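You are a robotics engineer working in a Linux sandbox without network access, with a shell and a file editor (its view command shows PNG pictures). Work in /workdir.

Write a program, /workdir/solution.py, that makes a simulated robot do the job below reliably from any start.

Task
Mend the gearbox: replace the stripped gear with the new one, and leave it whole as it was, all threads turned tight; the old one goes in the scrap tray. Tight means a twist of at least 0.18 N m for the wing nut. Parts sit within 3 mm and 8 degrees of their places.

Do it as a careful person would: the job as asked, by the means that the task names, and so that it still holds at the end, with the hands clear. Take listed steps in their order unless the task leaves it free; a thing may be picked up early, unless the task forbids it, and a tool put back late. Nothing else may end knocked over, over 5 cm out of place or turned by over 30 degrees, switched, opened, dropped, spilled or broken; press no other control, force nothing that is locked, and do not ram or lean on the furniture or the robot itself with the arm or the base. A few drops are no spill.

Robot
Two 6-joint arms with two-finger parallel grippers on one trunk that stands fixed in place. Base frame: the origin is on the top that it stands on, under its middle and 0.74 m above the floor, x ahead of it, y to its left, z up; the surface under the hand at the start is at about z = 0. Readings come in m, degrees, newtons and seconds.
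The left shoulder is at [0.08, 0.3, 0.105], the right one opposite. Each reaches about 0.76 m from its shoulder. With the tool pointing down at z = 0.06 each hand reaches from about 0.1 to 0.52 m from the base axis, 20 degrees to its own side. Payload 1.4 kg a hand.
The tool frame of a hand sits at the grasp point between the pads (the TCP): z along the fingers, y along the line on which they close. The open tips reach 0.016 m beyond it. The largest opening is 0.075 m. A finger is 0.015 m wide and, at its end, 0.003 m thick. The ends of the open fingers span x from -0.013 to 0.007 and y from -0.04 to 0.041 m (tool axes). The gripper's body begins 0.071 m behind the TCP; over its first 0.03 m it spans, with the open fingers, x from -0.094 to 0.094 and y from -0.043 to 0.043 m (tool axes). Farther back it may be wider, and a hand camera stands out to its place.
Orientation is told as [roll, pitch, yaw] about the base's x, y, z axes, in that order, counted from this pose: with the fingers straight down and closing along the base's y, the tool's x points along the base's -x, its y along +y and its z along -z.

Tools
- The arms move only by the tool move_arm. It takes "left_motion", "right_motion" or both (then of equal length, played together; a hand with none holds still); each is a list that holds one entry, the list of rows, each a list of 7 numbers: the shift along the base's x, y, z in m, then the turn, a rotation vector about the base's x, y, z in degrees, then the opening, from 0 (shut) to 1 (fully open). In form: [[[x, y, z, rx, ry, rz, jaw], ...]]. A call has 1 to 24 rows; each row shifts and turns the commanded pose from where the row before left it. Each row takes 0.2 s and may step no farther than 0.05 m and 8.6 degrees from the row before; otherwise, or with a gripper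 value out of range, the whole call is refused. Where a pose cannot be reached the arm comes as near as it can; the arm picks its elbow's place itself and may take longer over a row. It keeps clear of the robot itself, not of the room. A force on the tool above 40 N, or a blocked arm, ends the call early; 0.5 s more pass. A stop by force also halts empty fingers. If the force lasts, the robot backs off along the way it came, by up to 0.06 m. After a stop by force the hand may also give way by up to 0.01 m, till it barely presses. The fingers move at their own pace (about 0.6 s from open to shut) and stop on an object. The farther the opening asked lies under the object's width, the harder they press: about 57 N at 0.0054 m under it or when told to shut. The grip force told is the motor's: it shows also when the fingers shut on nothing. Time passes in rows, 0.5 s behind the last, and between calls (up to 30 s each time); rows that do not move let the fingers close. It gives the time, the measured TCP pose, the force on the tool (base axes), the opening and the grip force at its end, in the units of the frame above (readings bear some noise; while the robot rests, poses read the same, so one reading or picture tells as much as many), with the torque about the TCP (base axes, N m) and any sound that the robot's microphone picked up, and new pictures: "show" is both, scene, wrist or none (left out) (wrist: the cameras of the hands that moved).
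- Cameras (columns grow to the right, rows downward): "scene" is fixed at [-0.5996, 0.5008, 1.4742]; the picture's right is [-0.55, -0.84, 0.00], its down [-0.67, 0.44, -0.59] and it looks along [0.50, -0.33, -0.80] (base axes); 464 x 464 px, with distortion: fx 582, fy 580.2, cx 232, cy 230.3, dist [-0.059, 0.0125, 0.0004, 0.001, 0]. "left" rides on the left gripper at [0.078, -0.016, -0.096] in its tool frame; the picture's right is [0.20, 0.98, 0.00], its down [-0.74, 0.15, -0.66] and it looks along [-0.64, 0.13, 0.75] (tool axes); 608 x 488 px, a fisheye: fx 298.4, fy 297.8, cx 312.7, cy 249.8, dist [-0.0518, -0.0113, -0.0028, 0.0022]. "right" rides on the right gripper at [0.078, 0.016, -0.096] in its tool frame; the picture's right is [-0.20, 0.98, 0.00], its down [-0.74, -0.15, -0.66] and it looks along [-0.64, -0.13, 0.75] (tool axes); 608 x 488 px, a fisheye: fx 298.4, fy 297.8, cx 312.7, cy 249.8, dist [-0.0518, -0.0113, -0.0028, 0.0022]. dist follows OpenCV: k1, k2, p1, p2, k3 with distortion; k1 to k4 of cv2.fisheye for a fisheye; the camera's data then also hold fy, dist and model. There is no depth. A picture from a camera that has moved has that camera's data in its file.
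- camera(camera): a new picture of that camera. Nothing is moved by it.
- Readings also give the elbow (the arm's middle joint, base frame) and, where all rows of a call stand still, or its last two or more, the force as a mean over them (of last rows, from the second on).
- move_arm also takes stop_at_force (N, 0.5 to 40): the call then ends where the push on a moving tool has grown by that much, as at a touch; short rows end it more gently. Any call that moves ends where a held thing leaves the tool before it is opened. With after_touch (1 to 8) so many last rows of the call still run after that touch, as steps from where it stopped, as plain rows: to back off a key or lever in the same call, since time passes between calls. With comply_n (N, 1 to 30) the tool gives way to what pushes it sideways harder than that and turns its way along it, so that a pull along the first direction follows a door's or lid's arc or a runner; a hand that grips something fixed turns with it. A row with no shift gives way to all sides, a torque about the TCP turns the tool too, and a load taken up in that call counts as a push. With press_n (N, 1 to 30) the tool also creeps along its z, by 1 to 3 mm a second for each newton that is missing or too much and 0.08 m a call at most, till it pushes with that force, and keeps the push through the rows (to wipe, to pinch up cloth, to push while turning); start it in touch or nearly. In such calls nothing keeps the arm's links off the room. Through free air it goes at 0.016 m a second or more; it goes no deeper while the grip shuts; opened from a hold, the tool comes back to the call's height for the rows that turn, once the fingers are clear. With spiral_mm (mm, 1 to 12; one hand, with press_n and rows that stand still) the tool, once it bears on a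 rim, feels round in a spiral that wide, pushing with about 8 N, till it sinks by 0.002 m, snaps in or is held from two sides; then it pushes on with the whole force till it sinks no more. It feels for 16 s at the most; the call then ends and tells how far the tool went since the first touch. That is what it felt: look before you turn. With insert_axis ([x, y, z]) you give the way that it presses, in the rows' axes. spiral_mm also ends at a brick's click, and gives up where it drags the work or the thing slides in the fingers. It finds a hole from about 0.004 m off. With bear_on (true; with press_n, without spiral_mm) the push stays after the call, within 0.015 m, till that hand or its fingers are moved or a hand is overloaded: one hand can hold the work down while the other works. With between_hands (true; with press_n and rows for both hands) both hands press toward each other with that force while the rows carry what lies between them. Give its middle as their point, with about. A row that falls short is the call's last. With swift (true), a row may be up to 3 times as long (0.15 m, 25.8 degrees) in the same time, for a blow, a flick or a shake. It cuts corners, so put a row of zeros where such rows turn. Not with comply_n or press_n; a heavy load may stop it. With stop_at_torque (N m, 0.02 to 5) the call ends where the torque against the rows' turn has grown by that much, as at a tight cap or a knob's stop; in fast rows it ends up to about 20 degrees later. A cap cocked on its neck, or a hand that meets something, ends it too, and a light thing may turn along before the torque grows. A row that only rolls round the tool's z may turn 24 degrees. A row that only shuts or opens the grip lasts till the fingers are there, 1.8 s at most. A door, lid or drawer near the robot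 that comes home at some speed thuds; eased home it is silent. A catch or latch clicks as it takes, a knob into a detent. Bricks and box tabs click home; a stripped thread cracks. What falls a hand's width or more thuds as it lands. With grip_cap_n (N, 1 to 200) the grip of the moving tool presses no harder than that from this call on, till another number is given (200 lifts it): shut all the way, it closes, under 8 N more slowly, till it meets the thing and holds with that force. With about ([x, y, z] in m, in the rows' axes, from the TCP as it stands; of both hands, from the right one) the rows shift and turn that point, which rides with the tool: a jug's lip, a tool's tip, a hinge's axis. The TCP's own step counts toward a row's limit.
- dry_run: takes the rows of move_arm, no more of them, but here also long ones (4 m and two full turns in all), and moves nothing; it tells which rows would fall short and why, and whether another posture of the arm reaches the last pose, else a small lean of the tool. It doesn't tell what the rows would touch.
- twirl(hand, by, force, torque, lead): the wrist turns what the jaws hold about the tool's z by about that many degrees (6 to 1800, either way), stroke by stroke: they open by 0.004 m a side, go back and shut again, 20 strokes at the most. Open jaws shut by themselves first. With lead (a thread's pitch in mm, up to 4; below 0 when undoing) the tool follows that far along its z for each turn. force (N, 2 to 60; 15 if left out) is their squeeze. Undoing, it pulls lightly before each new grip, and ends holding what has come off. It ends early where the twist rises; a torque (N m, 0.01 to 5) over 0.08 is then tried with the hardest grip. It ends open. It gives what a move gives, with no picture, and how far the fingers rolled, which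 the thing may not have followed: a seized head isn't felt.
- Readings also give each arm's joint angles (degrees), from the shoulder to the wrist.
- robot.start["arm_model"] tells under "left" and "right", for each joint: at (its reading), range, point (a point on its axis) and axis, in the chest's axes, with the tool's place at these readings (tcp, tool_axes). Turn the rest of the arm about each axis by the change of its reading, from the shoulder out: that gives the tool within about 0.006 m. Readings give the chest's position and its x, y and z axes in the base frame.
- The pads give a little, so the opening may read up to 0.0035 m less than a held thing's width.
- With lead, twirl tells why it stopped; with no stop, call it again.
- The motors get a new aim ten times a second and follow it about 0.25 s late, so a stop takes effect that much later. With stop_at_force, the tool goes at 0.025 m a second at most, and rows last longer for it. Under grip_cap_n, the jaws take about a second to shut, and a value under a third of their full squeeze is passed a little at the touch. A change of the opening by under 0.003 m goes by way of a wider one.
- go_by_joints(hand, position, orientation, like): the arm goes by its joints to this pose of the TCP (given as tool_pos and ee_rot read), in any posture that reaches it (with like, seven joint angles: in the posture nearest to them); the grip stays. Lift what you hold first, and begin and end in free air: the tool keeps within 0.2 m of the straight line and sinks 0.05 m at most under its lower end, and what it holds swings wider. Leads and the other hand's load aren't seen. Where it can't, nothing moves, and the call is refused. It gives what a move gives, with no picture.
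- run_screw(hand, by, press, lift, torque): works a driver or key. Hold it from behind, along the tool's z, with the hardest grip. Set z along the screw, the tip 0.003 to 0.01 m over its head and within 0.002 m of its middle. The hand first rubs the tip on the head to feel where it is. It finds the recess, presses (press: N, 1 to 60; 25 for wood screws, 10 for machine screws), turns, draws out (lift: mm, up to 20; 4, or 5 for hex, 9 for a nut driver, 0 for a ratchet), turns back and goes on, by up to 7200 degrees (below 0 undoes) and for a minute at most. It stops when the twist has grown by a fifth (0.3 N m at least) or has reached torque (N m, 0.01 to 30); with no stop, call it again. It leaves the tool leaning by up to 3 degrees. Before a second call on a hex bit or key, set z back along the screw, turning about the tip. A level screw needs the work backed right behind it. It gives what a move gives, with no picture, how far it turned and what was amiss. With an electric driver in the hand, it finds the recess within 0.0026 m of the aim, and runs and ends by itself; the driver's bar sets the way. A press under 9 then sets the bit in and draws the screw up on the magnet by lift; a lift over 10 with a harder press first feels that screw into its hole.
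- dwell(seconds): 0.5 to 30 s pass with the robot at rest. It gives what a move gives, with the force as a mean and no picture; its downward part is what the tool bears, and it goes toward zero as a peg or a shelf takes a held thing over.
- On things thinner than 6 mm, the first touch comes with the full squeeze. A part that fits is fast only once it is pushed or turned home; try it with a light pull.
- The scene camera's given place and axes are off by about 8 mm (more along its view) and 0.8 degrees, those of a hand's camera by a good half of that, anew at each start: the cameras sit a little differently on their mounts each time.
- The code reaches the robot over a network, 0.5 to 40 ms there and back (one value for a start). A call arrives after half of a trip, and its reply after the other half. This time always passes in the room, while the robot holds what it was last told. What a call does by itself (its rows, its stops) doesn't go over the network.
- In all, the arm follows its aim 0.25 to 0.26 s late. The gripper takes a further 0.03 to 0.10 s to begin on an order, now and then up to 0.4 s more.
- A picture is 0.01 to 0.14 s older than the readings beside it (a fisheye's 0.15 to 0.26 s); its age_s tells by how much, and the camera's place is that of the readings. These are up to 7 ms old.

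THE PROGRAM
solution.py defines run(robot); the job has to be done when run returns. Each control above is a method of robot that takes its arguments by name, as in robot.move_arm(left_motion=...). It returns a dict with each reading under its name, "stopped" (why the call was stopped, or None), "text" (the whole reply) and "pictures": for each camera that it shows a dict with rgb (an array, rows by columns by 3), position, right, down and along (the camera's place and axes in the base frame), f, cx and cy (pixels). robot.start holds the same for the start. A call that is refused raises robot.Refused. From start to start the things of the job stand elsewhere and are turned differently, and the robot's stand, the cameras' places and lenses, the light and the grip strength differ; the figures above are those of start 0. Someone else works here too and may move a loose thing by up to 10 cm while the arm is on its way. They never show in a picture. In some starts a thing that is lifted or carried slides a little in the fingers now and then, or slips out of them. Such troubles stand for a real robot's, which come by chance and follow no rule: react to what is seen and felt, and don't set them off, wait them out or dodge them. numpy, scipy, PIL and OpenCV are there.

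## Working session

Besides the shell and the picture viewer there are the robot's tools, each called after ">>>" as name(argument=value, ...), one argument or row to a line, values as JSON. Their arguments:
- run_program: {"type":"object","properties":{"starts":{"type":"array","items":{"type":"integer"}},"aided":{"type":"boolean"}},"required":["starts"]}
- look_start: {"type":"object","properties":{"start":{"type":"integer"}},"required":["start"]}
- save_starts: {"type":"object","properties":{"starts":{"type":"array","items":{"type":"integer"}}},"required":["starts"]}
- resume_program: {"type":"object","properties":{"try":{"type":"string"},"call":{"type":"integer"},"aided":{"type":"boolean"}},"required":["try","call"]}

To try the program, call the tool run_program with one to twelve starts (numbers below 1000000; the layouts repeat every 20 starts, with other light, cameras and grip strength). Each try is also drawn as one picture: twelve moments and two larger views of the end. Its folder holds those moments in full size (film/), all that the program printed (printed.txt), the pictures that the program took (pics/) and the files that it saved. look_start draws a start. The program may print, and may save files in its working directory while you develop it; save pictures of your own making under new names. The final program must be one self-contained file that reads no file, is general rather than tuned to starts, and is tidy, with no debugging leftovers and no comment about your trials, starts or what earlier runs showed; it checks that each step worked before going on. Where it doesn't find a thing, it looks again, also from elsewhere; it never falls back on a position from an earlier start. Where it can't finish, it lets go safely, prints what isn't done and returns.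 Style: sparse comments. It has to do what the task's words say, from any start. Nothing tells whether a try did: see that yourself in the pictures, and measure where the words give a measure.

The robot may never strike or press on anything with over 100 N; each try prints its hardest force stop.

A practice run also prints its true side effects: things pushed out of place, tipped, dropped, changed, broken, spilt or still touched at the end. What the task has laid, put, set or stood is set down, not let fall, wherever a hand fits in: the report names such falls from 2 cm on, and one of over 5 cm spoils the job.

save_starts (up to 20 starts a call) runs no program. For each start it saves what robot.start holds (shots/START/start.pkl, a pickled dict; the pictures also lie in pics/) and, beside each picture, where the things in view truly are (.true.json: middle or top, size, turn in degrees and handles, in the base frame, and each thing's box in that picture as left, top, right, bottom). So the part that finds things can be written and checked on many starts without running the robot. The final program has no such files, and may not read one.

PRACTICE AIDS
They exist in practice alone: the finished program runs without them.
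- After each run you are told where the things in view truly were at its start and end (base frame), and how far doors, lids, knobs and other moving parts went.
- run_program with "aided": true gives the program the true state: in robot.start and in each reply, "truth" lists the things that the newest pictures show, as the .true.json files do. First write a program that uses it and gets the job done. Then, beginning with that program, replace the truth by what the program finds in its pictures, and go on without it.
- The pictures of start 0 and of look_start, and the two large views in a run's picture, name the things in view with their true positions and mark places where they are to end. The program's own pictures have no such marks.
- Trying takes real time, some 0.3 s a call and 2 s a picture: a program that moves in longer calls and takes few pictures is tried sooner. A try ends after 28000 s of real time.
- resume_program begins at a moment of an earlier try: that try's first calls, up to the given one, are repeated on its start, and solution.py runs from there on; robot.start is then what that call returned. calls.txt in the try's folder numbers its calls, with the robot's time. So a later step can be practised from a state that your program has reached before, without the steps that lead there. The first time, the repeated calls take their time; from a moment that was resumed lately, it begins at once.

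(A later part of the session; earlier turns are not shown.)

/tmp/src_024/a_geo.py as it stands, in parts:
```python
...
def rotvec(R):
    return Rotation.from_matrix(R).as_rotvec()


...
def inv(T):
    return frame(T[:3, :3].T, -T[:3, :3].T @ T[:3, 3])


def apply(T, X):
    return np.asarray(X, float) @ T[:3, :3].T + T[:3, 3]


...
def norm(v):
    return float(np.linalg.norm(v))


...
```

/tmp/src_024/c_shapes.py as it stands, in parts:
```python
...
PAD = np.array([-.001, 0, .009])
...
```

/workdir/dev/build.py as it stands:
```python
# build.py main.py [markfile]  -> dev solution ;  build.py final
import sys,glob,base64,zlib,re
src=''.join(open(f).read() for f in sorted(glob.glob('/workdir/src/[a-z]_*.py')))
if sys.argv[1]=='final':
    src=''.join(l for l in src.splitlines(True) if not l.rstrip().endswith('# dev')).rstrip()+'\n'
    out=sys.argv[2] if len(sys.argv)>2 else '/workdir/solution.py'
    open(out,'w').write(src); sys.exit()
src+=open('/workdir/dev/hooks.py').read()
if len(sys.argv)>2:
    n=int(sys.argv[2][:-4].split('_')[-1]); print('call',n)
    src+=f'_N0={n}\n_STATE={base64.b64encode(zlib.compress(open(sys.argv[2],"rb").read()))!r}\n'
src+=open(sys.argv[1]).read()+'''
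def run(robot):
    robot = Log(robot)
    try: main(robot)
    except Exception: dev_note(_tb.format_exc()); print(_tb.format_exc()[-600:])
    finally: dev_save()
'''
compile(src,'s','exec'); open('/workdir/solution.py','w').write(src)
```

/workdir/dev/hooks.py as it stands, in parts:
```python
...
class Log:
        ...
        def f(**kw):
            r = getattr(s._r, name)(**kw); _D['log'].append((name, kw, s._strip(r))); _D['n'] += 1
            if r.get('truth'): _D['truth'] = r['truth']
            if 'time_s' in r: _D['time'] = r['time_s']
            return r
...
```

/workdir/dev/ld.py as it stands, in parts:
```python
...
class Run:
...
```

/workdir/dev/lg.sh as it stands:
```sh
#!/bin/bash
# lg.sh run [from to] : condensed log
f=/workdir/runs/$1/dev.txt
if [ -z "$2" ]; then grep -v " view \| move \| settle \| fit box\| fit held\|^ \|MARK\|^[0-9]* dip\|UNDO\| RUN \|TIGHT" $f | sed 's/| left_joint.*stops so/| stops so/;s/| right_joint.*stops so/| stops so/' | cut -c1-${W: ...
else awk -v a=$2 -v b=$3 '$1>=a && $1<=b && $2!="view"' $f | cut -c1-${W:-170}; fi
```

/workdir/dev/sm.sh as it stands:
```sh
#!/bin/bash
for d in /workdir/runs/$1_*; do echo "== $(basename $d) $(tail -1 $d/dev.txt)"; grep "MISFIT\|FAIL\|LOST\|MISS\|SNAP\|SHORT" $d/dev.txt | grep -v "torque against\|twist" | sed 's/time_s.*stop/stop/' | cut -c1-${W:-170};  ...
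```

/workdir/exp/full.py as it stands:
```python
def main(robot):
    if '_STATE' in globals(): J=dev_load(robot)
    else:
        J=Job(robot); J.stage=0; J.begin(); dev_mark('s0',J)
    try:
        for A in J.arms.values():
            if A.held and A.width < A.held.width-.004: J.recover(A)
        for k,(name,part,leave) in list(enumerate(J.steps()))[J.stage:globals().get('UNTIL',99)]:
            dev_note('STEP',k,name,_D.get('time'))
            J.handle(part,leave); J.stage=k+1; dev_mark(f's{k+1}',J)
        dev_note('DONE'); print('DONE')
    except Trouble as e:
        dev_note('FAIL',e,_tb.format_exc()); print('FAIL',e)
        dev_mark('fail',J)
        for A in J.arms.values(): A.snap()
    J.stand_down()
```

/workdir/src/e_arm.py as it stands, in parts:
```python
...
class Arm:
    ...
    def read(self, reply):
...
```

>>> run_program(
  starts=[0,1,3,4,5,6,7,8],
  aided=true,
)

```text
start 0: the program ran to its end; ended at 219 s after 136 calls; force stops 0; side effects: none; picture: runs/026_start0/film.png
truly, at the start (base frame, m): new gear middle [0.27, 0.321, 0.018], turned 151.0 degrees; gearbox cover middle [0.31, 0.05, 0.072], turned -90.0 degrees; wing nut middle [0.31, 0.123, 0.073], turned -90.0 degrees; wing nut middle [0.31, -0.023, 0.073], turned -90.0 degrees; spline cap middle [0.31, 0.05, 0.108], turned -90.0 degrees; scrap tray top [0.32, -0.27, 0.004], turned -90.0 degrees; scrap tray middle [0.32, -0.27, 0.015], turned -90.0 degrees; leaflet middle [0.599, 0.079, 0.133], turned -70.0 degrees; parts bin middle [0.665, -0.48, 0.063], turned -88.0 degrees
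truly, at the end (base frame, m): new gear middle [0.27, 0.321, 0.018], turned 151.0 degrees; gearbox cover middle [0.31, 0.05, 0.072], turned -90.0 degrees; wing nut middle [0.174, 0.119, 0.01], turned 114.0 degrees; wing nut middle [0.31, -0.023, 0.073], turned -90.0 degrees; spline cap middle [0.3, 0.209, 0.016], turned -65.0 degrees; scrap tray top [0.32, -0.27, 0.004], turned -90.0 degrees; scrap tray middle [0.32, -0.27, 0.015], turned -90.0 degrees; parts bin middle [0.665, -0.48, 0.063], turned -88.0 degrees; leaflet middle [0.599, 0.079, 0.133], turned -70.0 degrees
DONE

start 1: the program ran to its end; ended at 224 s after 135 calls; force stops 0; side effects: none; picture: runs/026_start1/film.png
truly, at the start (base frame, m): new gear middle [0.367, 0.334, 0.018], turned 166.0 degrees; gearbox cover middle [0.31, 0.1, 0.072], turned -90.0 degrees; wing nut middle [0.31, 0.173, 0.073], turned -90.0 degrees; wing nut middle [0.31, 0.027, 0.073], turned -90.0 degrees; spline cap middle [0.31, 0.1, 0.108], turned -90.0 degrees; scrap tray top [0.32, -0.22, 0.004], turned -90.0 degrees; scrap tray middle [0.32, -0.22, 0.015], turned -90.0 degrees; leaflet middle [0.651, 0.2, 0.133], turned -82.0 degrees; parts bin middle [0.665, -0.43, 0.063], turned -88.0 degrees
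truly, at the end (base frame, m): 
FAIL the first wing nut is out of reach

start 3: the program ran to its end; ended at 126 s after 75 calls; force stops 0; side effects: none; picture: runs/026_start3/film.png
truly, at the start (base frame, m): new gear middle [0.197, 0.381, 0.018], turned 158.0 degrees; gearbox cover middle [0.36, 0.1, 0.072], turned -90.0 degrees; wing nut middle [0.36, 0.173, 0.073], turned -90.0 degrees; wing nut middle [0.36, 0.027, 0.073], turned -90.0 degrees; spline cap middle [0.36, 0.1, 0.108], turned -90.0 degrees; scrap tray top [0.37, -0.22, 0.004], turned -90.0 degrees; scrap tray middle [0.37, -0.22, 0.015], turned -90.0 degrees; parts bin middle [0.715, -0.43, 0.063], turned -88.0 degrees; leaflet middle [0.668, -0.025, 0.133], turned -94.0 degrees
truly, at the end (base frame, m): new gear middle [0.197, 0.381, 0.018], turned 158.0 degrees; gearbox cover middle [0.36, 0.1, 0.072], turned -90.0 degrees; wing nut middle [0.36, 0.173, 0.073], turned -90.0 degrees; wing nut middle [0.36, 0.027, 0.073], turned -90.0 degrees; spline cap middle [0.468, 0.63, 0.014], turned 82.0 degrees; scrap tray top [0.37, -0.22, 0.004], turned -90.0 degrees; scrap tray middle [0.37, -0.22, 0.015], turned -90.0 degrees
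FAIL the cap is not to be seen

start 4: the program ran to its end; ended at 136 s after 80 calls; force stops 0; side effects: none; picture: runs/026_start4/film.png
truly, at the start (base frame, m): new gear middle [0.166, 0.222, 0.018], turned 91.0 degrees; gearbox cover middle [0.31, -0.05, 0.072], turned -90.0 degrees; wing nut middle [0.31, 0.023, 0.073], turned -90.0 degrees; wing nut middle [0.31, -0.123, 0.073], turned -90.0 degrees; spline cap middle [0.31, -0.05, 0.108], turned -90.0 degrees; scrap tray top [0.32, -0.37, 0.004], turned -90.0 degrees; scrap tray middle [0.32, -0.37, 0.015], turned -90.0 degrees; leaflet middle [0.564, -0.121, 0.133], turned -86.0 degrees; parts bin middle [0.665, -0.58, 0.063], turned -88.0 degrees
truly, at the end (base frame, m): new gear middle [0.166, 0.222, 0.018], turned 91.0 degrees; gearbox cover middle [0.31, -0.05, 0.072], turned -90.0 degrees; wing nut middle [0.31, 0.023, 0.073], turned -90.0 degrees; wing nut middle [0.31, -0.123, 0.073], turned -90.0 degrees; spline cap middle [0.178, -0.112, 0.014], turned 46.0 degrees; scrap tray top [0.32, -0.37, 0.004], turned -90.0 degrees; scrap tray middle [0.32, -0.37, 0.015], turned -90.0 degrees; leaflet middle [0.564, -0.121, 0.133], turned -86.0 degrees
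FAIL the cap is not to be seen

start 5: the program ran to its end; ended at 128 s after 77 calls; force stops 0; side effects: none; picture: runs/026_start5/film.png
truly, at the start (base frame, m): new gear middle [0.248, 0.303, 0.018], turned -165.0 degrees; gearbox cover middle [0.26, 0.1, 0.072], turned -90.0 degrees; wing nut middle [0.26, 0.173, 0.073], turned -90.0 degrees; wing nut middle [0.26, 0.027, 0.073], turned -90.0 degrees; spline cap middle [0.26, 0.1, 0.108], turned -90.0 degrees; scrap tray top [0.27, -0.22, 0.004], turned -90.0 degrees; scrap tray middle [0.27, -0.22, 0.015], turned -90.0 degrees; leaflet middle [0.57, 0.202, 0.133], turned -85.0 degrees; parts bin middle [0.615, -0.43, 0.063], turned -88.0 degrees
truly, at the end (base frame, m): new gear middle [0.248, 0.303, 0.018], turned -165.0 degrees; gearbox cover middle [0.26, 0.1, 0.072], turned -90.0 degrees; wing nut middle [0.26, 0.173, 0.073], turned -90.0 degrees; wing nut middle [0.26, 0.027, 0.073], turned -90.0 degrees; spline cap middle [0.37, 0.328, 0.014], turned -118.0 degrees; scrap tray top [0.27, -0.22, 0.004], turned -90.0 degrees; scrap tray middle [0.27, -0.22, 0.015], turned -90.0 degrees; leaflet middle [0.57, 0.202, 0.133], turned -85.0 degrees; parts bin middle [0.615, -0.43, 0.063], turned -88.0 degrees
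FAIL the cap is not to be seen

start 6: the program ran to its end; ended at 132 s after 81 calls; force stops 0; side effects: none; picture: runs/026_start6/film.png
truly, at the start (base frame, m): new gear middle [0.265, 0.279, 0.018], turned -6.0 degrees; gearbox cover middle [0.26, 0.0, 0.072], turned -90.0 degrees; wing nut middle [0.26, 0.073, 0.073], turned -90.0 degrees; wing nut middle [0.26, -0.073, 0.073], turned -90.0 degrees; spline cap middle [0.26, 0.0, 0.108], turned -90.0 degrees; scrap tray top [0.27, -0.32, 0.004], turned -90.0 degrees; scrap tray middle [0.27, -0.32, 0.015], turned -90.0 degrees; leaflet middle [0.554, -0.058, 0.133], turned -87.0 degrees; parts bin middle [0.615, -0.53, 0.063], turned -88.0 degrees
truly, at the end (base frame, m): new gear middle [0.265, 0.279, 0.018], turned -6.0 degrees; gearbox cover middle [0.26, 0.0, 0.072], turned -90.0 degrees; wing nut middle [0.26, -0.073, 0.073], turned -90.0 degrees; spline cap middle [0.26, 0.0, 0.109], turned -106.0 degrees; scrap tray top [0.27, -0.32, 0.004], turned -90.0 degrees; scrap tray middle [0.27, -0.32, 0.015], turned -90.0 degrees; parts bin middle [0.615, -0.53, 0.063], turned -88.0 degrees; leaflet middle [0.554, -0.058, 0.133], turned -87.0 degrees
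FAIL the cap is not to be seen

start 7: the program ran to its end; ended at 136 s after 81 calls; force stops 0; side effects: none; picture: runs/026_start7/film.png
truly, at the start (base frame, m): new gear middle [0.305, 0.205, 0.018], turned -171.0 degrees; gearbox cover middle [0.31, 0.0, 0.072], turned -90.0 degrees; wing nut middle [0.31, 0.073, 0.073], turned -90.0 degrees; wing nut middle [0.31, -0.073, 0.073], turned -90.0 degrees; spline cap middle [0.31, 0.0, 0.108], turned -90.0 degrees; scrap tray top [0.32, -0.32, 0.004], turned -90.0 degrees; scrap tray middle [0.32, -0.32, 0.015], turned -90.0 degrees; leaflet middle [0.596, -0.135, 0.133], turned -83.0 degrees; parts bin middle [0.665, -0.53, 0.063], turned -88.0 degrees
truly, at the end (base frame, m): new gear middle [0.305, 0.205, 0.018], turned -171.0 degrees; gearbox cover middle [0.31, 0.0, 0.072], turned -90.0 degrees; wing nut middle [0.31, 0.073, 0.073], turned -90.0 degrees; wing nut middle [0.31, -0.073, 0.073], turned -90.0 degrees; spline cap middle [0.134, 0.111, 0.014], turned -123.0 degrees; scrap tray top [0.32, -0.32, 0.004], turned -90.0 degrees; scrap tray middle [0.32, -0.32, 0.015], turned -90.0 degrees; leaflet middle [0.596, -0.135, 0.133], turned -83.0 degrees; parts bin middle [0.665, -0.53, 0.063], turned -88.0 degrees
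FAIL the cap is not to be seen

start 8: the program ran to its end; ended at 131 s after 75 calls; force stops 0; side effects: none; picture: runs/026_start8/film.png
truly, at the start (base frame, m): new gear middle [0.437, 0.369, 0.018], turned 110.0 degrees; gearbox cover middle [0.36, 0.1, 0.072], turned -90.0 degrees; wing nut middle [0.36, 0.173, 0.073], turned -90.0 degrees; wing nut middle [0.36, 0.027, 0.073], turned -90.0 degrees; spline cap middle [0.36, 0.1, 0.108], turned -90.0 degrees; scrap tray top [0.37, -0.22, 0.004], turned -90.0 degrees; scrap tray middle [0.37, -0.22, 0.015], turned -90.0 degrees; leaflet middle [0.685, 0.073, 0.133], turned -84.0 degrees; parts bin middle [0.715, -0.43, 0.063], turned -88.0 degrees
truly, at the end (base frame, m): new gear middle [0.437, 0.369, 0.018], turned 110.0 degrees; gearbox cover middle [0.36, 0.1, 0.072], turned -90.0 degrees; wing nut middle [0.36, 0.173, 0.073], turned -90.0 degrees; wing nut middle [0.36, 0.027, 0.073], turned -90.0 degrees; spline cap middle [0.373, 0.139, 0.079], turned 89.0 degrees; scrap tray top [0.37, -0.22, 0.004], turned -90.0 degrees; scrap tray middle [0.37, -0.22, 0.015], turned -90.0 degrees
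FAIL the cap is not to be seen
```

```bash
cd /workdir; dev/sm.sh 026 | cut -c1-120 | grep -v SHORT | head -40; cat > dev/slide.py <<'E'
exec(open('/workdir/dev/ld.py').read())
np.set_printoptions(precision=1,suppress=True)
for d in sorted(sum((glob.glob(f'/workdir/runs/{a}_*') for a in sys.argv[1:]),[])):
  R=Run(d); txt=open(R.dir+'/dev.txt').read().splitlines(); st=None; last=None; out=[]
  for l in txt:
    w=l.split()
    if len(w)>2 and w[1]=='STEP': st=int(w[2]); last=None
    if len(w)>2 and w[1]=='view':
        v=R.views[int(w[2])]; F={f['name']:f for f in v['fits']}
        if 'held' in F and F['held']['score']>.35:
            H=v['mount']@F['held']['C']
            if last is not None:
                D=H@inv(last); m=(apply(D,PAD)-PAD)*1e3; r=np.degrees(rotvec(D[:3,:3]))
                if norm(m)>1.6 or norm(r[:2])>2.5: out.append(f"s{st}@{w[0]} {m} {r}")
            last=H
  print(os.path.basename(d),' | '.join(out))
E
python dev/slide.py 023 024
```

```text
== 026_start0 136 real 366 sim 218.8
45 LOST cap [-0.0188  0.1625  0.0476] 
== 026_start1 135 real 393 sim 223.7
44 LOST cap [-0.1256  0.0008  0.0457] th: 0.0751
126 LOST first wing nut [-0.0334  0.1701  0.043 ] ght_grasp_force: 0.2
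129 FAIL the first wing nut is out of reach Traceback (most recent call last):
== 026_start3 75 real 254 sim 126.4
44 LOST cap [-0.0161  0.1926  0.0477] 0.075
69 FAIL the cap is not to be seen Traceback (most recent call last):
== 026_start4 80 real 275 sim 136.0
47 LOST cap [-0.1226 -0.0142  0.0474] th: 0.0
74 FAIL the cap is not to be seen Traceback (most recent call last):
== 026_start5 77 real 249 sim 128.3
44 LOST cap [-0.1767  0.4873  0.0481] 51
71 FAIL the cap is not to be seen Traceback (most recent call last):
== 026_start6 81 real 252 sim 131.6
48 LOST cap [-0.0133  0.1672  0.0462] th: 0.075
75 FAIL the cap is not to be seen Traceback (most recent call last):
== 026_start7 81 real 268 sim 135.6
48 LOST cap [-0.1286  0.089   0.048 ] th: 0.0749
75 FAIL the cap is not to be seen Traceback (most recent call last):
== 026_start8 75 real 242 sim 131.2
43 LOST cap [-0.0305  0.1751  0.048 ] dth: 0.075
69 FAIL the cap is not to be seen Traceback (most recent call last):
023_start60 
023_start63 
023_start66 s0@48 [ 0.3 -0.  -0.4] [-0.3  3.7  0. ]
023_start67 s0@49 [-0.1  0.   0.1] [ 0.2  3.5 -0. ]
023_start69 s6@249 [-0.   0.  -0.1] [0.5 3.3 0.2]
023_start71 s0@48 [-0.7 -0.2 -0.8] [-0.4  3.7  0. ] | s5@233 [0.1 0.  4. ] [-0.3 -0.4  0.3] | s11@551 [-0.5 -0.1  0.7] [-0.4  3.6 -0. ]
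023_start74 
023_start78 
024_start81 s6@246 [0.1 0.1 3.7] [ 0.1 -0.3 -1.9]
024_start82 s6@268 [-0.   0.  -0.5] [0.5 3.6 0.2] | s6@277 [ 0.1 -0.   0.1] [-0.5 -3.1 -0.7]
024_start84 s0@48 [-1.  -0.2  1.2] [-0.3  3.3 -0. ] | s6@280 [1.5 0.1 0.8] [ 0.1 15.3 -0.3]
024_start85 s11@537 [-0.2  0.   0.2] [ 0.2  3.4 -0. ]
024_start88 
024_start90 
024_start92 
024_start93 s11@547 [-0.1 -0.1  0.2] [ 0.2  3.6 -0. ]
024_start95 
024_start96 s0@46 [-0.2  0.   0.2] [ 0.3  3.7 -0. ]
024_start97 s0@49 [-0.8  0.   0.9] [ 0.1  3.  -0. ]
024_start99 
```

```bash
cd /workdir; dev/lg.sh 024_start84 262 292 | cut -c1-150 | grep -v settle; echo; dev/lg.sh 024_start81 238 250 | cut -c1-150| grep -v settle; echo; dev/lg.sh 023_start71 222 236 | cut -c1-150| grep -v settle
```

```text
263 move 22 [-0.07  0.22 -0.   -1.41 -0.54  0.62] [ 6.7 -2.6 -2.2 -0.7 -1.4  0.9] [0.1, -1.6, -2.5] 
264 fit held 0.61 268 [-0.16  0.28  0.29 -0.08 -0.23 -0.14]
264 fit box 0.66 103 [ 1.06  1.26 -2.22  0.33 -0.12  0.1 ]
265 move 7 [-0.11  0.76  1.   -2.8  -0.22  0.06] [ 6.7 -0.6 -9.  -0.4 -1.5  0.2] [1.5, 0.0, 4.7] 
268 move 5 [-0.01 -0.32 -0.09  0.38  0.02 -0.07] [-1.3  0.3  1.9  0.   0.  -0.1] [-0.4, -0.7, -2.7] 
269 fit box 0.41 187 [-0.27 -0.31  0.17 -0.05  0.09 -0.01]
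269 fit new gear 0.71 389 [-20.37 329.39   4.23   0.51   0.64  47.76]
270 move 3 [ 0.04 -0.01  0.32  0.37 -0.07  0.01] [-3.3 -0.2 -0.9 -0.   0.8 -0. ] [-0.1, -0.3, -1.6] 
271 fit box 0.5 241 [-1.13 -0.09  0.36 -0.05 -0.02 -0.16]
271 fit new gear 0.73 396 [-17.55 329.34   2.69   0.28   0.35  47.92]
273 move 4 [-0.04 -0.16 -0.08  0.26 -0.14  0.05] [-0.8 -0.3  0.9 -0.2  0.1  0.1] [3.6, 0.3, 1.9] 
274 fit box 0.47 187 [ 0.14  0.04 -0.72  0.1  -0.04  0.03]
274 fit new gear 0.68 374 [-17.95 328.4    2.71   0.35   0.24  47.89]
275 move 4 [-0.03  0.07 -0.26 -0.06 -0.14  0.22] [ 1.7 -0.6  0.9 -0.2 -0.2  0.3] [-0.3, 0.6, 2.0] 
276 fit box 0.38 123 [ 0.32  0.27 -1.49  0.16  0.02  0.06]
276 fit new gear 0.6 322 [-18.08 329.19   2.78   0.43   0.18  48.76]
280 fit held 0.66 269 [-0.12 -0.12  0.69  0.91 -0.54 -0.42]
280 fit box 0.52 88 [ 0.25  0.26 -1.28  0.14  0.01  0.05]
281 move 4 [-0.01  0.02 -0.39  0.38 -0.09 -0.1 ] [ 0.2 -0.2  1.7 -0.1  0.1 -0.1] [-0.4, -0.8, -8.1] 
282 move 15 [-0.21  0.85 -0.63  0.61  0.37 -0.11] [ 2.7  2.3 -3.6  1.   0.2  0.3] [-5.5, 7.2, -10.4] 
283 fit held 0.65 269 [ 0.27  0.06 -0.22 -0.37  0.3  -0.02]
283 fit box 0.73 375 [0.58 0.47 0.35 0.12 0.02 0.01]
284 move 2 [ 0.38 -0.58  0.99 -0.46  0.05  0.05] [-3.8 -1.2 -0.2 -0.1 -0.1 -0.5] [-2.1, 2.2, -4.7] 
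285 fit held 0.67 269 [ 0.16 -0.29 -0.03  0.21  0.09  0.09]
285 fit box 0.68 383 [-0.21  0.81 -0.46  0.23  0.14  0.1 ]
292 dip [-1.1  1.   7.3 -0.9 -2.3 -0. ] [-3.7, 4.5, -5.5] 

238 move 4 [ 0.12  0.33  0.11 -0.05 -0.03 -0.26] [-0.7 -1.  -2.2 -0.1  0.4 -0.5] [0.5, -0.1, 2.7] 
239 fit box 0.87 27 [ 0.02 -0.02 -0.02  0.    0.01  0.01]
239 fit new gear 0.63 332 [ 57.34 235.75   1.95  -0.19   0.31  15.89]
243 fit held 0.63 277 [-0.26 -0.33  0.43 -0.05  0.57 -0.21]
243 fit box 0.76 26 [-0.61 -0.54 -0.08 -0.02  0.06 -0.07]
244 move 4 [ 0.04 -0.54  0.04 -0.49  0.1   0.06] [ 3.1  0.5  2.6  0.3 -1.2  0. ] [-0.7, 0.3, -8.8] 
245 move 11 [-0.06  1.35 -1.45 -0.36  0.41  0.09] [ 8.1 -3.8 -1.4  0.  -0.7  0.3] [-2.7, 2.6, -8.3] 
246 fit held 0.53 283 [ 0.04  0.28 -3.65 -0.15 -0.34  1.86]
246 fit box 0.74 373 [-0.86 -0.17  0.24 -0.05  0.18 -0.13]
247 move 2 [ 0.15 -0.59  0.45 -0.24 -0.09 -0.08] [-1.5 -0.7  1.3 -0.4 -0.4 -0.3] [-5.3, 2.7, -8.6] 
248 fit held 0.58 283 [-0.65 -0.11 -0.22  0.11 -0.71  1.01]
248 fit box 0.7 375 [ 0.59 -0.24  0.24 -0.06 -0.07  0.05]

222 fit box 0.62 577 [-1.75 -1.32 -0.56 -0.08  0.33  0.07]
222 fit bearing 0.87 199 [ -31.34 -137.24    9.03   -0.08   -0.1     0.  ]
222 MARK s5
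222 STEP 5 scrap the stripped gear 360.4
223 move 16 [0.34 0.39 0.36 0.02 0.28 0.27] [-2.5  1.  -3.7 -0.8  0.3  0.1] [-3.5, -5.1, -2.9] 
224 fit box 0.76 824 [ 0.93  1.62  0.61  0.31 -0.09 -0.09]
225 move 8 [ 0.01  0.02  0.44 -0.46  0.13  0.05] [ 0.5  0.1 -2.1  0.  -0.2 -0.1] [1.0, 0.0, 1.9] 
226 fit box 0.7 655 [-1.44 -0.76 -0.29 -0.11  0.1   0.19]
229 fit held 0.62 224 [ 0.02  0.    0.62  0.09  0.02 -0.1 ]
229 fit box 0.71 516 [-0.44  0.02  0.42 -0.04  0.04  0.1 ]
230 move 13 [ 0.15  0.62 -1.11 -0.2   0.16  0.38] [ 2.9  4.7  0.5  0.4 -0.6 -0.3] [-4.5, -4.4, -8.2] 
231 fit held 0.69 270 [ 0.3   0.59  0.38 -0.66  0.49 -0.25]
231 fit box 0.79 427 [ 1.34 -0.    0.25 -0.02 -0.16  0.06]
232 move 14 [ 0.02  0.13 -0.81 -0.11  0.03  0.61] [ 4.3 -0.6  2.6 -0.2 -0.8 -0.8] [3.2, -1.3, -2.9] 
233 fit held 0.63 278 [-0.06 -0.18 -4.01  0.43 -0.19 -0.31]
233 fit box 0.79 162 [ 0.53  0.43  0.9   0.07 -0.06 -0.04]
233 tray [ 0.0124 -0.3216] 0.55
235 move 5 [-0.02  0.08  0.26 -0.54 -0.09 -0.05] [ 1.7 -0.3 -1.6 -0.  -0.4  0.1] [-0.6, -0.9, -2.7] 
236 fit held 0.63 278 [-0.21 -0.12 -0.    0.2  -0.17  0.  ]
236 fit box 0.71 117 [-0.98  0.89  0.29  0.04  0.01  0.12]
```

```bash
cd /workdir; python dev/build.py exp/full.py; cp -r src dev/src_027
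```

```text
(no output)
```

>>> run_program(
  starts=[100,101,102,103,104,105,106,107,108,109,110,111],
)

```text
start 100: the program ran to its end; ended at 1008 s after 553 calls; force stops 0; side effects: none; picture: runs/027_start100/film.png
truly, at the start (base frame, m): new gear middle [0.27, 0.321, 0.018], turned 151.0 degrees; gearbox cover middle [0.31, 0.05, 0.072], turned -90.0 degrees; wing nut middle [0.31, 0.123, 0.073], turned -90.0 degrees; wing nut middle [0.31, -0.023, 0.073], turned -90.0 degrees; spline cap middle [0.31, 0.05, 0.108], turned -90.0 degrees; scrap tray top [0.32, -0.27, 0.004], turned -90.0 degrees; scrap tray middle [0.32, -0.27, 0.015], turned -90.0 degrees; leaflet middle [0.599, 0.079, 0.133], turned -70.0 degrees; parts bin middle [0.665, -0.48, 0.063], turned -88.0 degrees
truly, at the end (base frame, m): gearbox cover middle [0.311, 0.051, 0.072], turned -90.0 degrees; wing nut middle [0.31, 0.123, 0.073], turned -91.0 degrees; wing nut middle [0.31, -0.023, 0.073], turned -97.0 degrees; spline cap middle [0.31, 0.05, 0.108], turned -91.0 degrees; stripped gear middle [0.325, -0.268, 0.022], turned -138.0 degrees; scrap tray top [0.32, -0.27, 0.004], turned -90.0 degrees; scrap tray middle [0.32, -0.27, 0.015], turned -90.0 degrees; parts bin middle [0.665, -0.48, 0.063], turned -88.0 degrees
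DONE

start 101: the program ran to its end; ended at 1006 s after 549 calls; force stops 0; side effects: none; picture: runs/027_start101/film.png
truly, at the start (base frame, m): new gear middle [0.367, 0.334, 0.018], turned 166.0 degrees; gearbox cover middle [0.31, 0.1, 0.072], turned -90.0 degrees; wing nut middle [0.31, 0.173, 0.073], turned -90.0 degrees; wing nut middle [0.31, 0.027, 0.073], turned -90.0 degrees; spline cap middle [0.31, 0.1, 0.108], turned -90.0 degrees; scrap tray top [0.32, -0.22, 0.004], turned -90.0 degrees; scrap tray middle [0.32, -0.22, 0.015], turned -90.0 degrees; leaflet middle [0.651, 0.2, 0.133], turned -82.0 degrees; parts bin middle [0.665, -0.43, 0.063], turned -88.0 degrees
truly, at the end (base frame, m): gearbox cover middle [0.311, 0.101, 0.072], turned -90.0 degrees; wing nut middle [0.31, 0.173, 0.073], turned -90.0 degrees; wing nut middle [0.31, 0.027, 0.073], turned 93.0 degrees; spline cap middle [0.31, 0.1, 0.108], turned -89.0 degrees; stripped gear middle [0.324, -0.219, 0.022], turned -132.0 degrees; scrap tray top [0.32, -0.22, 0.004], turned -90.0 degrees; scrap tray middle [0.32, -0.22, 0.015], turned -90.0 degrees; parts bin middle [0.665, -0.43, 0.063], turned -88.0 degrees; leaflet middle [0.651, 0.2, 0.133], turned -82.0 degrees
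DONE

start 102: the program ran to its end; ended at 1000 s after 550 calls; force stops 0; side effects: none; picture: runs/027_start102/film.png
truly, at the start (base frame, m): new gear middle [0.371, 0.293, 0.018], turned 7.0 degrees; gearbox cover middle [0.31, 0.1, 0.072], turned -90.0 degrees; wing nut middle [0.31, 0.173, 0.073], turned -90.0 degrees; wing nut middle [0.31, 0.027, 0.073], turned -90.0 degrees; spline cap middle [0.31, 0.1, 0.108], turned -90.0 degrees; scrap tray top [0.32, -0.22, 0.004], turned -90.0 degrees; scrap tray middle [0.32, -0.22, 0.015], turned -90.0 degrees; parts bin middle [0.665, -0.43, 0.063], turned -88.0 degrees; leaflet middle [0.617, 0.052, 0.133], turned -98.0 degrees
truly, at the end (base frame, m): gearbox cover middle [0.311, 0.1, 0.072], turned -90.0 degrees; wing nut middle [0.31, 0.173, 0.073], turned -103.0 degrees; wing nut middle [0.31, 0.027, 0.073], turned -89.0 degrees; spline cap middle [0.31, 0.1, 0.108], turned -88.0 degrees; stripped gear middle [0.325, -0.219, 0.022], turned -132.0 degrees; scrap tray top [0.32, -0.22, 0.004], turned -90.0 degrees; scrap tray middle [0.32, -0.22, 0.015], turned -90.0 degrees; parts bin middle [0.665, -0.43, 0.063], turned -88.0 degrees
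DONE

start 103: the program ran to its end; ended at 994 s after 537 calls; force stops 0; side effects: none; picture: runs/027_start103/film.png
truly, at the start (base frame, m): new gear middle [0.197, 0.381, 0.018], turned 158.0 degrees; gearbox cover middle [0.36, 0.1, 0.072], turned -90.0 degrees; wing nut middle [0.36, 0.173, 0.073], turned -90.0 degrees; wing nut middle [0.36, 0.027, 0.073], turned -90.0 degrees; spline cap middle [0.36, 0.1, 0.108], turned -90.0 degrees; scrap tray top [0.37, -0.22, 0.004], turned -90.0 degrees; scrap tray middle [0.37, -0.22, 0.015], turned -90.0 degrees; parts bin middle [0.715, -0.43, 0.063], turned -88.0 degrees; leaflet middle [0.668, -0.025, 0.133], turned -94.0 degrees
truly, at the end (base frame, m): gearbox cover middle [0.36, 0.101, 0.072], turned -90.0 degrees; wing nut middle [0.36, 0.173, 0.073], turned -86.0 degrees; wing nut middle [0.36, 0.027, 0.073], turned 92.0 degrees; spline cap middle [0.36, 0.1, 0.108], turned -89.0 degrees; stripped gear middle [0.378, -0.217, 0.022], turned -127.0 degrees; scrap tray top [0.37, -0.22, 0.004], turned -90.0 degrees; scrap tray middle [0.37, -0.22, 0.015], turned -90.0 degrees
DONE

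start 104: the program ran to its end; ended at 1145 s after 658 calls; force stops 0; side effects: none; picture: runs/027_start104/film.png
truly, at the start (base frame, m): new gear middle [0.166, 0.222, 0.018], turned 91.0 degrees; gearbox cover middle [0.31, -0.05, 0.072], turned -90.0 degrees; wing nut middle [0.31, 0.023, 0.073], turned -90.0 degrees; wing nut middle [0.31, -0.123, 0.073], turned -90.0 degrees; spline cap middle [0.31, -0.05, 0.108], turned -90.0 degrees; scrap tray top [0.32, -0.37, 0.004], turned -90.0 degrees; scrap tray middle [0.32, -0.37, 0.015], turned -90.0 degrees; leaflet middle [0.564, -0.121, 0.133], turned -86.0 degrees; parts bin middle [0.665, -0.58, 0.063], turned -88.0 degrees
truly, at the end (base frame, m): gearbox cover middle [0.311, -0.05, 0.072], turned -90.0 degrees; wing nut middle [0.31, 0.023, 0.073], turned 91.0 degrees; wing nut middle [0.31, -0.123, 0.073], turned -88.0 degrees; spline cap middle [0.31, -0.05, 0.108], turned -90.0 degrees; stripped gear middle [0.318, -0.37, 0.022], turned -152.0 degrees; scrap tray top [0.32, -0.37, 0.004], turned -90.0 degrees; scrap tray middle [0.32, -0.37, 0.015], turned -90.0 degrees; leaflet middle [0.564, -0.121, 0.133], turned -86.0 degrees; parts bin middle [0.665, -0.58, 0.063], turned -88.0 degrees
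DONE

start 105: the program ran to its end; ended at 1084 s after 589 calls; force stops 0; side effects: none; picture: runs/027_start105/film.png
truly, at the start (base frame, m): new gear middle [0.248, 0.303, 0.018], turned -165.0 degrees; gearbox cover middle [0.26, 0.1, 0.072], turned -90.0 degrees; wing nut middle [0.26, 0.173, 0.073], turned -90.0 degrees; wing nut middle [0.26, 0.027, 0.073], turned -90.0 degrees; spline cap middle [0.26, 0.1, 0.108], turned -90.0 degrees; scrap tray top [0.27, -0.22, 0.004], turned -90.0 degrees; scrap tray middle [0.27, -0.22, 0.015], turned -90.0 degrees; leaflet middle [0.57, 0.202, 0.133], turned -85.0 degrees; parts bin middle [0.615, -0.43, 0.063], turned -88.0 degrees
truly, at the end (base frame, m): gearbox cover middle [0.261, 0.101, 0.072], turned -90.0 degrees; wing nut middle [0.26, 0.173, 0.073], turned -86.0 degrees; wing nut middle [0.26, 0.027, 0.073], turned -115.0 degrees; spline cap middle [0.26, 0.1, 0.108], turned -90.0 degrees; stripped gear middle [0.274, -0.22, 0.022], turned -132.0 degrees; scrap tray top [0.27, -0.22, 0.004], turned -90.0 degrees; scrap tray middle [0.27, -0.22, 0.015], turned -90.0 degrees; leaflet middle [0.57, 0.202, 0.133], turned -85.0 degrees; parts bin middle [0.615, -0.43, 0.063], turned -88.0 degrees
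DONE

start 106: the program ran to its end; ended at 1126 s after 633 calls; force stops 0; side effects: none; picture: runs/027_start106/film.png
truly, at the start (base frame, m): new gear middle [0.265, 0.279, 0.018], turned -6.0 degrees; gearbox cover middle [0.26, 0.0, 0.072], turned -90.0 degrees; wing nut middle [0.26, 0.073, 0.073], turned -90.0 degrees; wing nut middle [0.26, -0.073, 0.073], turned -90.0 degrees; spline cap middle [0.26, 0.0, 0.108], turned -90.0 degrees; scrap tray top [0.27, -0.32, 0.004], turned -90.0 degrees; scrap tray middle [0.27, -0.32, 0.015], turned -90.0 degrees; leaflet middle [0.554, -0.058, 0.133], turned -87.0 degrees; parts bin middle [0.615, -0.53, 0.063], turned -88.0 degrees
truly, at the end (base frame, m): gearbox cover middle [0.261, 0.001, 0.072], turned -90.0 degrees; wing nut middle [0.26, 0.073, 0.073], turned -107.0 degrees; wing nut middle [0.26, -0.073, 0.073], turned -108.0 degrees; spline cap middle [0.26, 0.0, 0.108], turned -91.0 degrees; stripped gear middle [0.268, -0.318, 0.022], turned -153.0 degrees; scrap tray top [0.27, -0.32, 0.004], turned -90.0 degrees; scrap tray middle [0.27, -0.32, 0.015], turned -90.0 degrees; parts bin middle [0.615, -0.53, 0.063], turned -88.0 degrees; leaflet middle [0.554, -0.058, 0.133], turned -87.0 degrees
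DONE

start 107: the program ran to its end; ended at 1055 s after 576 calls; force stops 0; side effects: none; picture: runs/027_start107/film.png
truly, at the start (base frame, m): new gear middle [0.305, 0.205, 0.018], turned -171.0 degrees; gearbox cover middle [0.31, 0.0, 0.072], turned -90.0 degrees; wing nut middle [0.31, 0.073, 0.073], turned -90.0 degrees; wing nut middle [0.31, -0.073, 0.073], turned -90.0 degrees; spline cap middle [0.31, 0.0, 0.108], turned -90.0 degrees; scrap tray top [0.32, -0.32, 0.004], turned -90.0 degrees; scrap tray middle [0.32, -0.32, 0.015], turned -90.0 degrees; leaflet middle [0.596, -0.135, 0.133], turned -83.0 degrees; parts bin middle [0.665, -0.53, 0.063], turned -88.0 degrees
truly, at the end (base frame, m): gearbox cover middle [0.31, 0.001, 0.072], turned -90.0 degrees; wing nut middle [0.31, 0.073, 0.073], turned -86.0 degrees; wing nut middle [0.31, -0.073, 0.073], turned -98.0 degrees; spline cap middle [0.31, 0.0, 0.108], turned -91.0 degrees; stripped gear middle [0.32, -0.321, 0.022], turned -144.0 degrees; scrap tray top [0.32, -0.32, 0.004], turned -90.0 degrees; scrap tray middle [0.32, -0.32, 0.015], turned -90.0 degrees; leaflet middle [0.596, -0.135, 0.133], turned -83.0 degrees; parts bin middle [0.665, -0.53, 0.063], turned -88.0 degrees
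DONE

start 108: the program ran to its end; ended at 1002 s after 566 calls; force stops 0; side effects: none; picture: runs/027_start108/film.png
truly, at the start (base frame, m): new gear middle [0.437, 0.369, 0.018], turned 110.0 degrees; gearbox cover middle [0.36, 0.1, 0.072], turned -90.0 degrees; wing nut middle [0.36, 0.173, 0.073], turned -90.0 degrees; wing nut middle [0.36, 0.027, 0.073], turned -90.0 degrees; spline cap middle [0.36, 0.1, 0.108], turned -90.0 degrees; scrap tray top [0.37, -0.22, 0.004], turned -90.0 degrees; scrap tray middle [0.37, -0.22, 0.015], turned -90.0 degrees; leaflet middle [0.685, 0.073, 0.133], turned -84.0 degrees; parts bin middle [0.715, -0.43, 0.063], turned -88.0 degrees
truly, at the end (base frame, m): gearbox cover middle [0.361, 0.1, 0.072], turned -90.0 degrees; wing nut middle [0.36, 0.173, 0.073], turned -94.0 degrees; wing nut middle [0.36, 0.027, 0.073], turned -104.0 degrees; spline cap middle [0.36, 0.1, 0.108], turned -90.0 degrees; stripped gear middle [0.376, -0.219, 0.022], turned -128.0 degrees; scrap tray top [0.37, -0.22, 0.004], turned -90.0 degrees; scrap tray middle [0.37, -0.22, 0.015], turned -90.0 degrees
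DONE

start 109: the program ran to its end; ended at 1035 s after 598 calls; force stops 0; side effects: none; picture: runs/027_start109/film.png
truly, at the start (base frame, m): new gear middle [0.263, 0.416, 0.018], turned 9.0 degrees; gearbox cover middle [0.36, 0.1, 0.072], turned -90.0 degrees; wing nut middle [0.36, 0.173, 0.073], turned -90.0 degrees; wing nut middle [0.36, 0.027, 0.073], turned -90.0 degrees; spline cap middle [0.36, 0.1, 0.108], turned -90.0 degrees; scrap tray top [0.37, -0.22, 0.004], turned -90.0 degrees; scrap tray middle [0.37, -0.22, 0.015], turned -90.0 degrees; parts bin middle [0.715, -0.43, 0.063], turned -88.0 degrees; leaflet middle [0.659, -0.029, 0.133], turned -79.0 degrees
truly, at the end (base frame, m): gearbox cover middle [0.361, 0.101, 0.072], turned -90.0 degrees; wing nut middle [0.36, 0.173, 0.073], turned -89.0 degrees; wing nut middle [0.36, 0.027, 0.073], turned -90.0 degrees; spline cap middle [0.36, 0.1, 0.108], turned -90.0 degrees; stripped gear middle [0.376, -0.217, 0.022], turned -127.0 degrees; scrap tray top [0.37, -0.22, 0.004], turned -90.0 degrees; scrap tray middle [0.37, -0.22, 0.015], turned -90.0 degrees
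DONE

start 110: the program ran to its end; ended at 1052 s after 588 calls; force stops 0; side effects: none; picture: runs/027_start110/film.png
truly, at the start (base frame, m): new gear middle [0.26, 0.182, 0.018], turned 27.0 degrees; gearbox cover middle [0.31, -0.05, 0.072], turned -90.0 degrees; wing nut middle [0.31, -0.123, 0.073], turned -90.0 degrees; spline cap middle [0.31, -0.05, 0.108], turned -90.0 degrees; scrap tray top [0.32, -0.37, 0.004], turned -90.0 degrees; scrap tray middle [0.32, -0.37, 0.015], turned -90.0 degrees; leaflet middle [0.631, -0.196, 0.133], turned -102.0 degrees; parts bin middle [0.665, -0.58, 0.063], turned -88.0 degrees
truly, at the end (base frame, m): gearbox cover middle [0.311, -0.051, 0.072], turned -90.0 degrees; wing nut middle [0.31, 0.023, 0.073], turned 90.0 degrees; wing nut middle [0.31, -0.123, 0.073], turned -88.0 degrees; spline cap middle [0.31, -0.05, 0.108], turned -91.0 degrees; stripped gear middle [0.324, -0.368, 0.022], turned -154.0 degrees; scrap tray top [0.32, -0.37, 0.004], turned -90.0 degrees; scrap tray middle [0.32, -0.37, 0.015], turned -90.0 degrees; leaflet middle [0.631, -0.196, 0.133], turned -102.0 degrees
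DONE

start 111: the program ran to its end; ended at 1048 s after 574 calls; force stops 0; side effects: none; picture: runs/027_start111/film.png
truly, at the start (base frame, m): new gear middle [0.313, 0.246, 0.018], turned 108.0 degrees; gearbox cover middle [0.31, -0.05, 0.072], turned -90.0 degrees; wing nut middle [0.31, 0.023, 0.073], turned -90.0 degrees; wing nut middle [0.31, -0.123, 0.073], turned -90.0 degrees; spline cap middle [0.31, -0.05, 0.108], turned -90.0 degrees; scrap tray top [0.32, -0.37, 0.004], turned -90.0 degrees; scrap tray middle [0.32, -0.37, 0.015], turned -90.0 degrees; leaflet middle [0.605, -0.002, 0.133], turned -80.0 degrees; parts bin middle [0.665, -0.58, 0.063], turned -88.0 degrees
truly, at the end (base frame, m): gearbox cover middle [0.311, -0.049, 0.072], turned -90.0 degrees; wing nut middle [0.31, 0.023, 0.073], turned 95.0 degrees; wing nut middle [0.31, -0.123, 0.073], turned -99.0 degrees; spline cap middle [0.31, -0.05, 0.108], turned -89.0 degrees; stripped gear middle [0.322, -0.368, 0.022], turned -152.0 degrees; scrap tray top [0.32, -0.37, 0.004], turned -90.0 degrees; scrap tray middle [0.32, -0.37, 0.015], turned -90.0 degrees; parts bin middle [0.665, -0.58, 0.063], turned -88.0 degrees
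DONE
```

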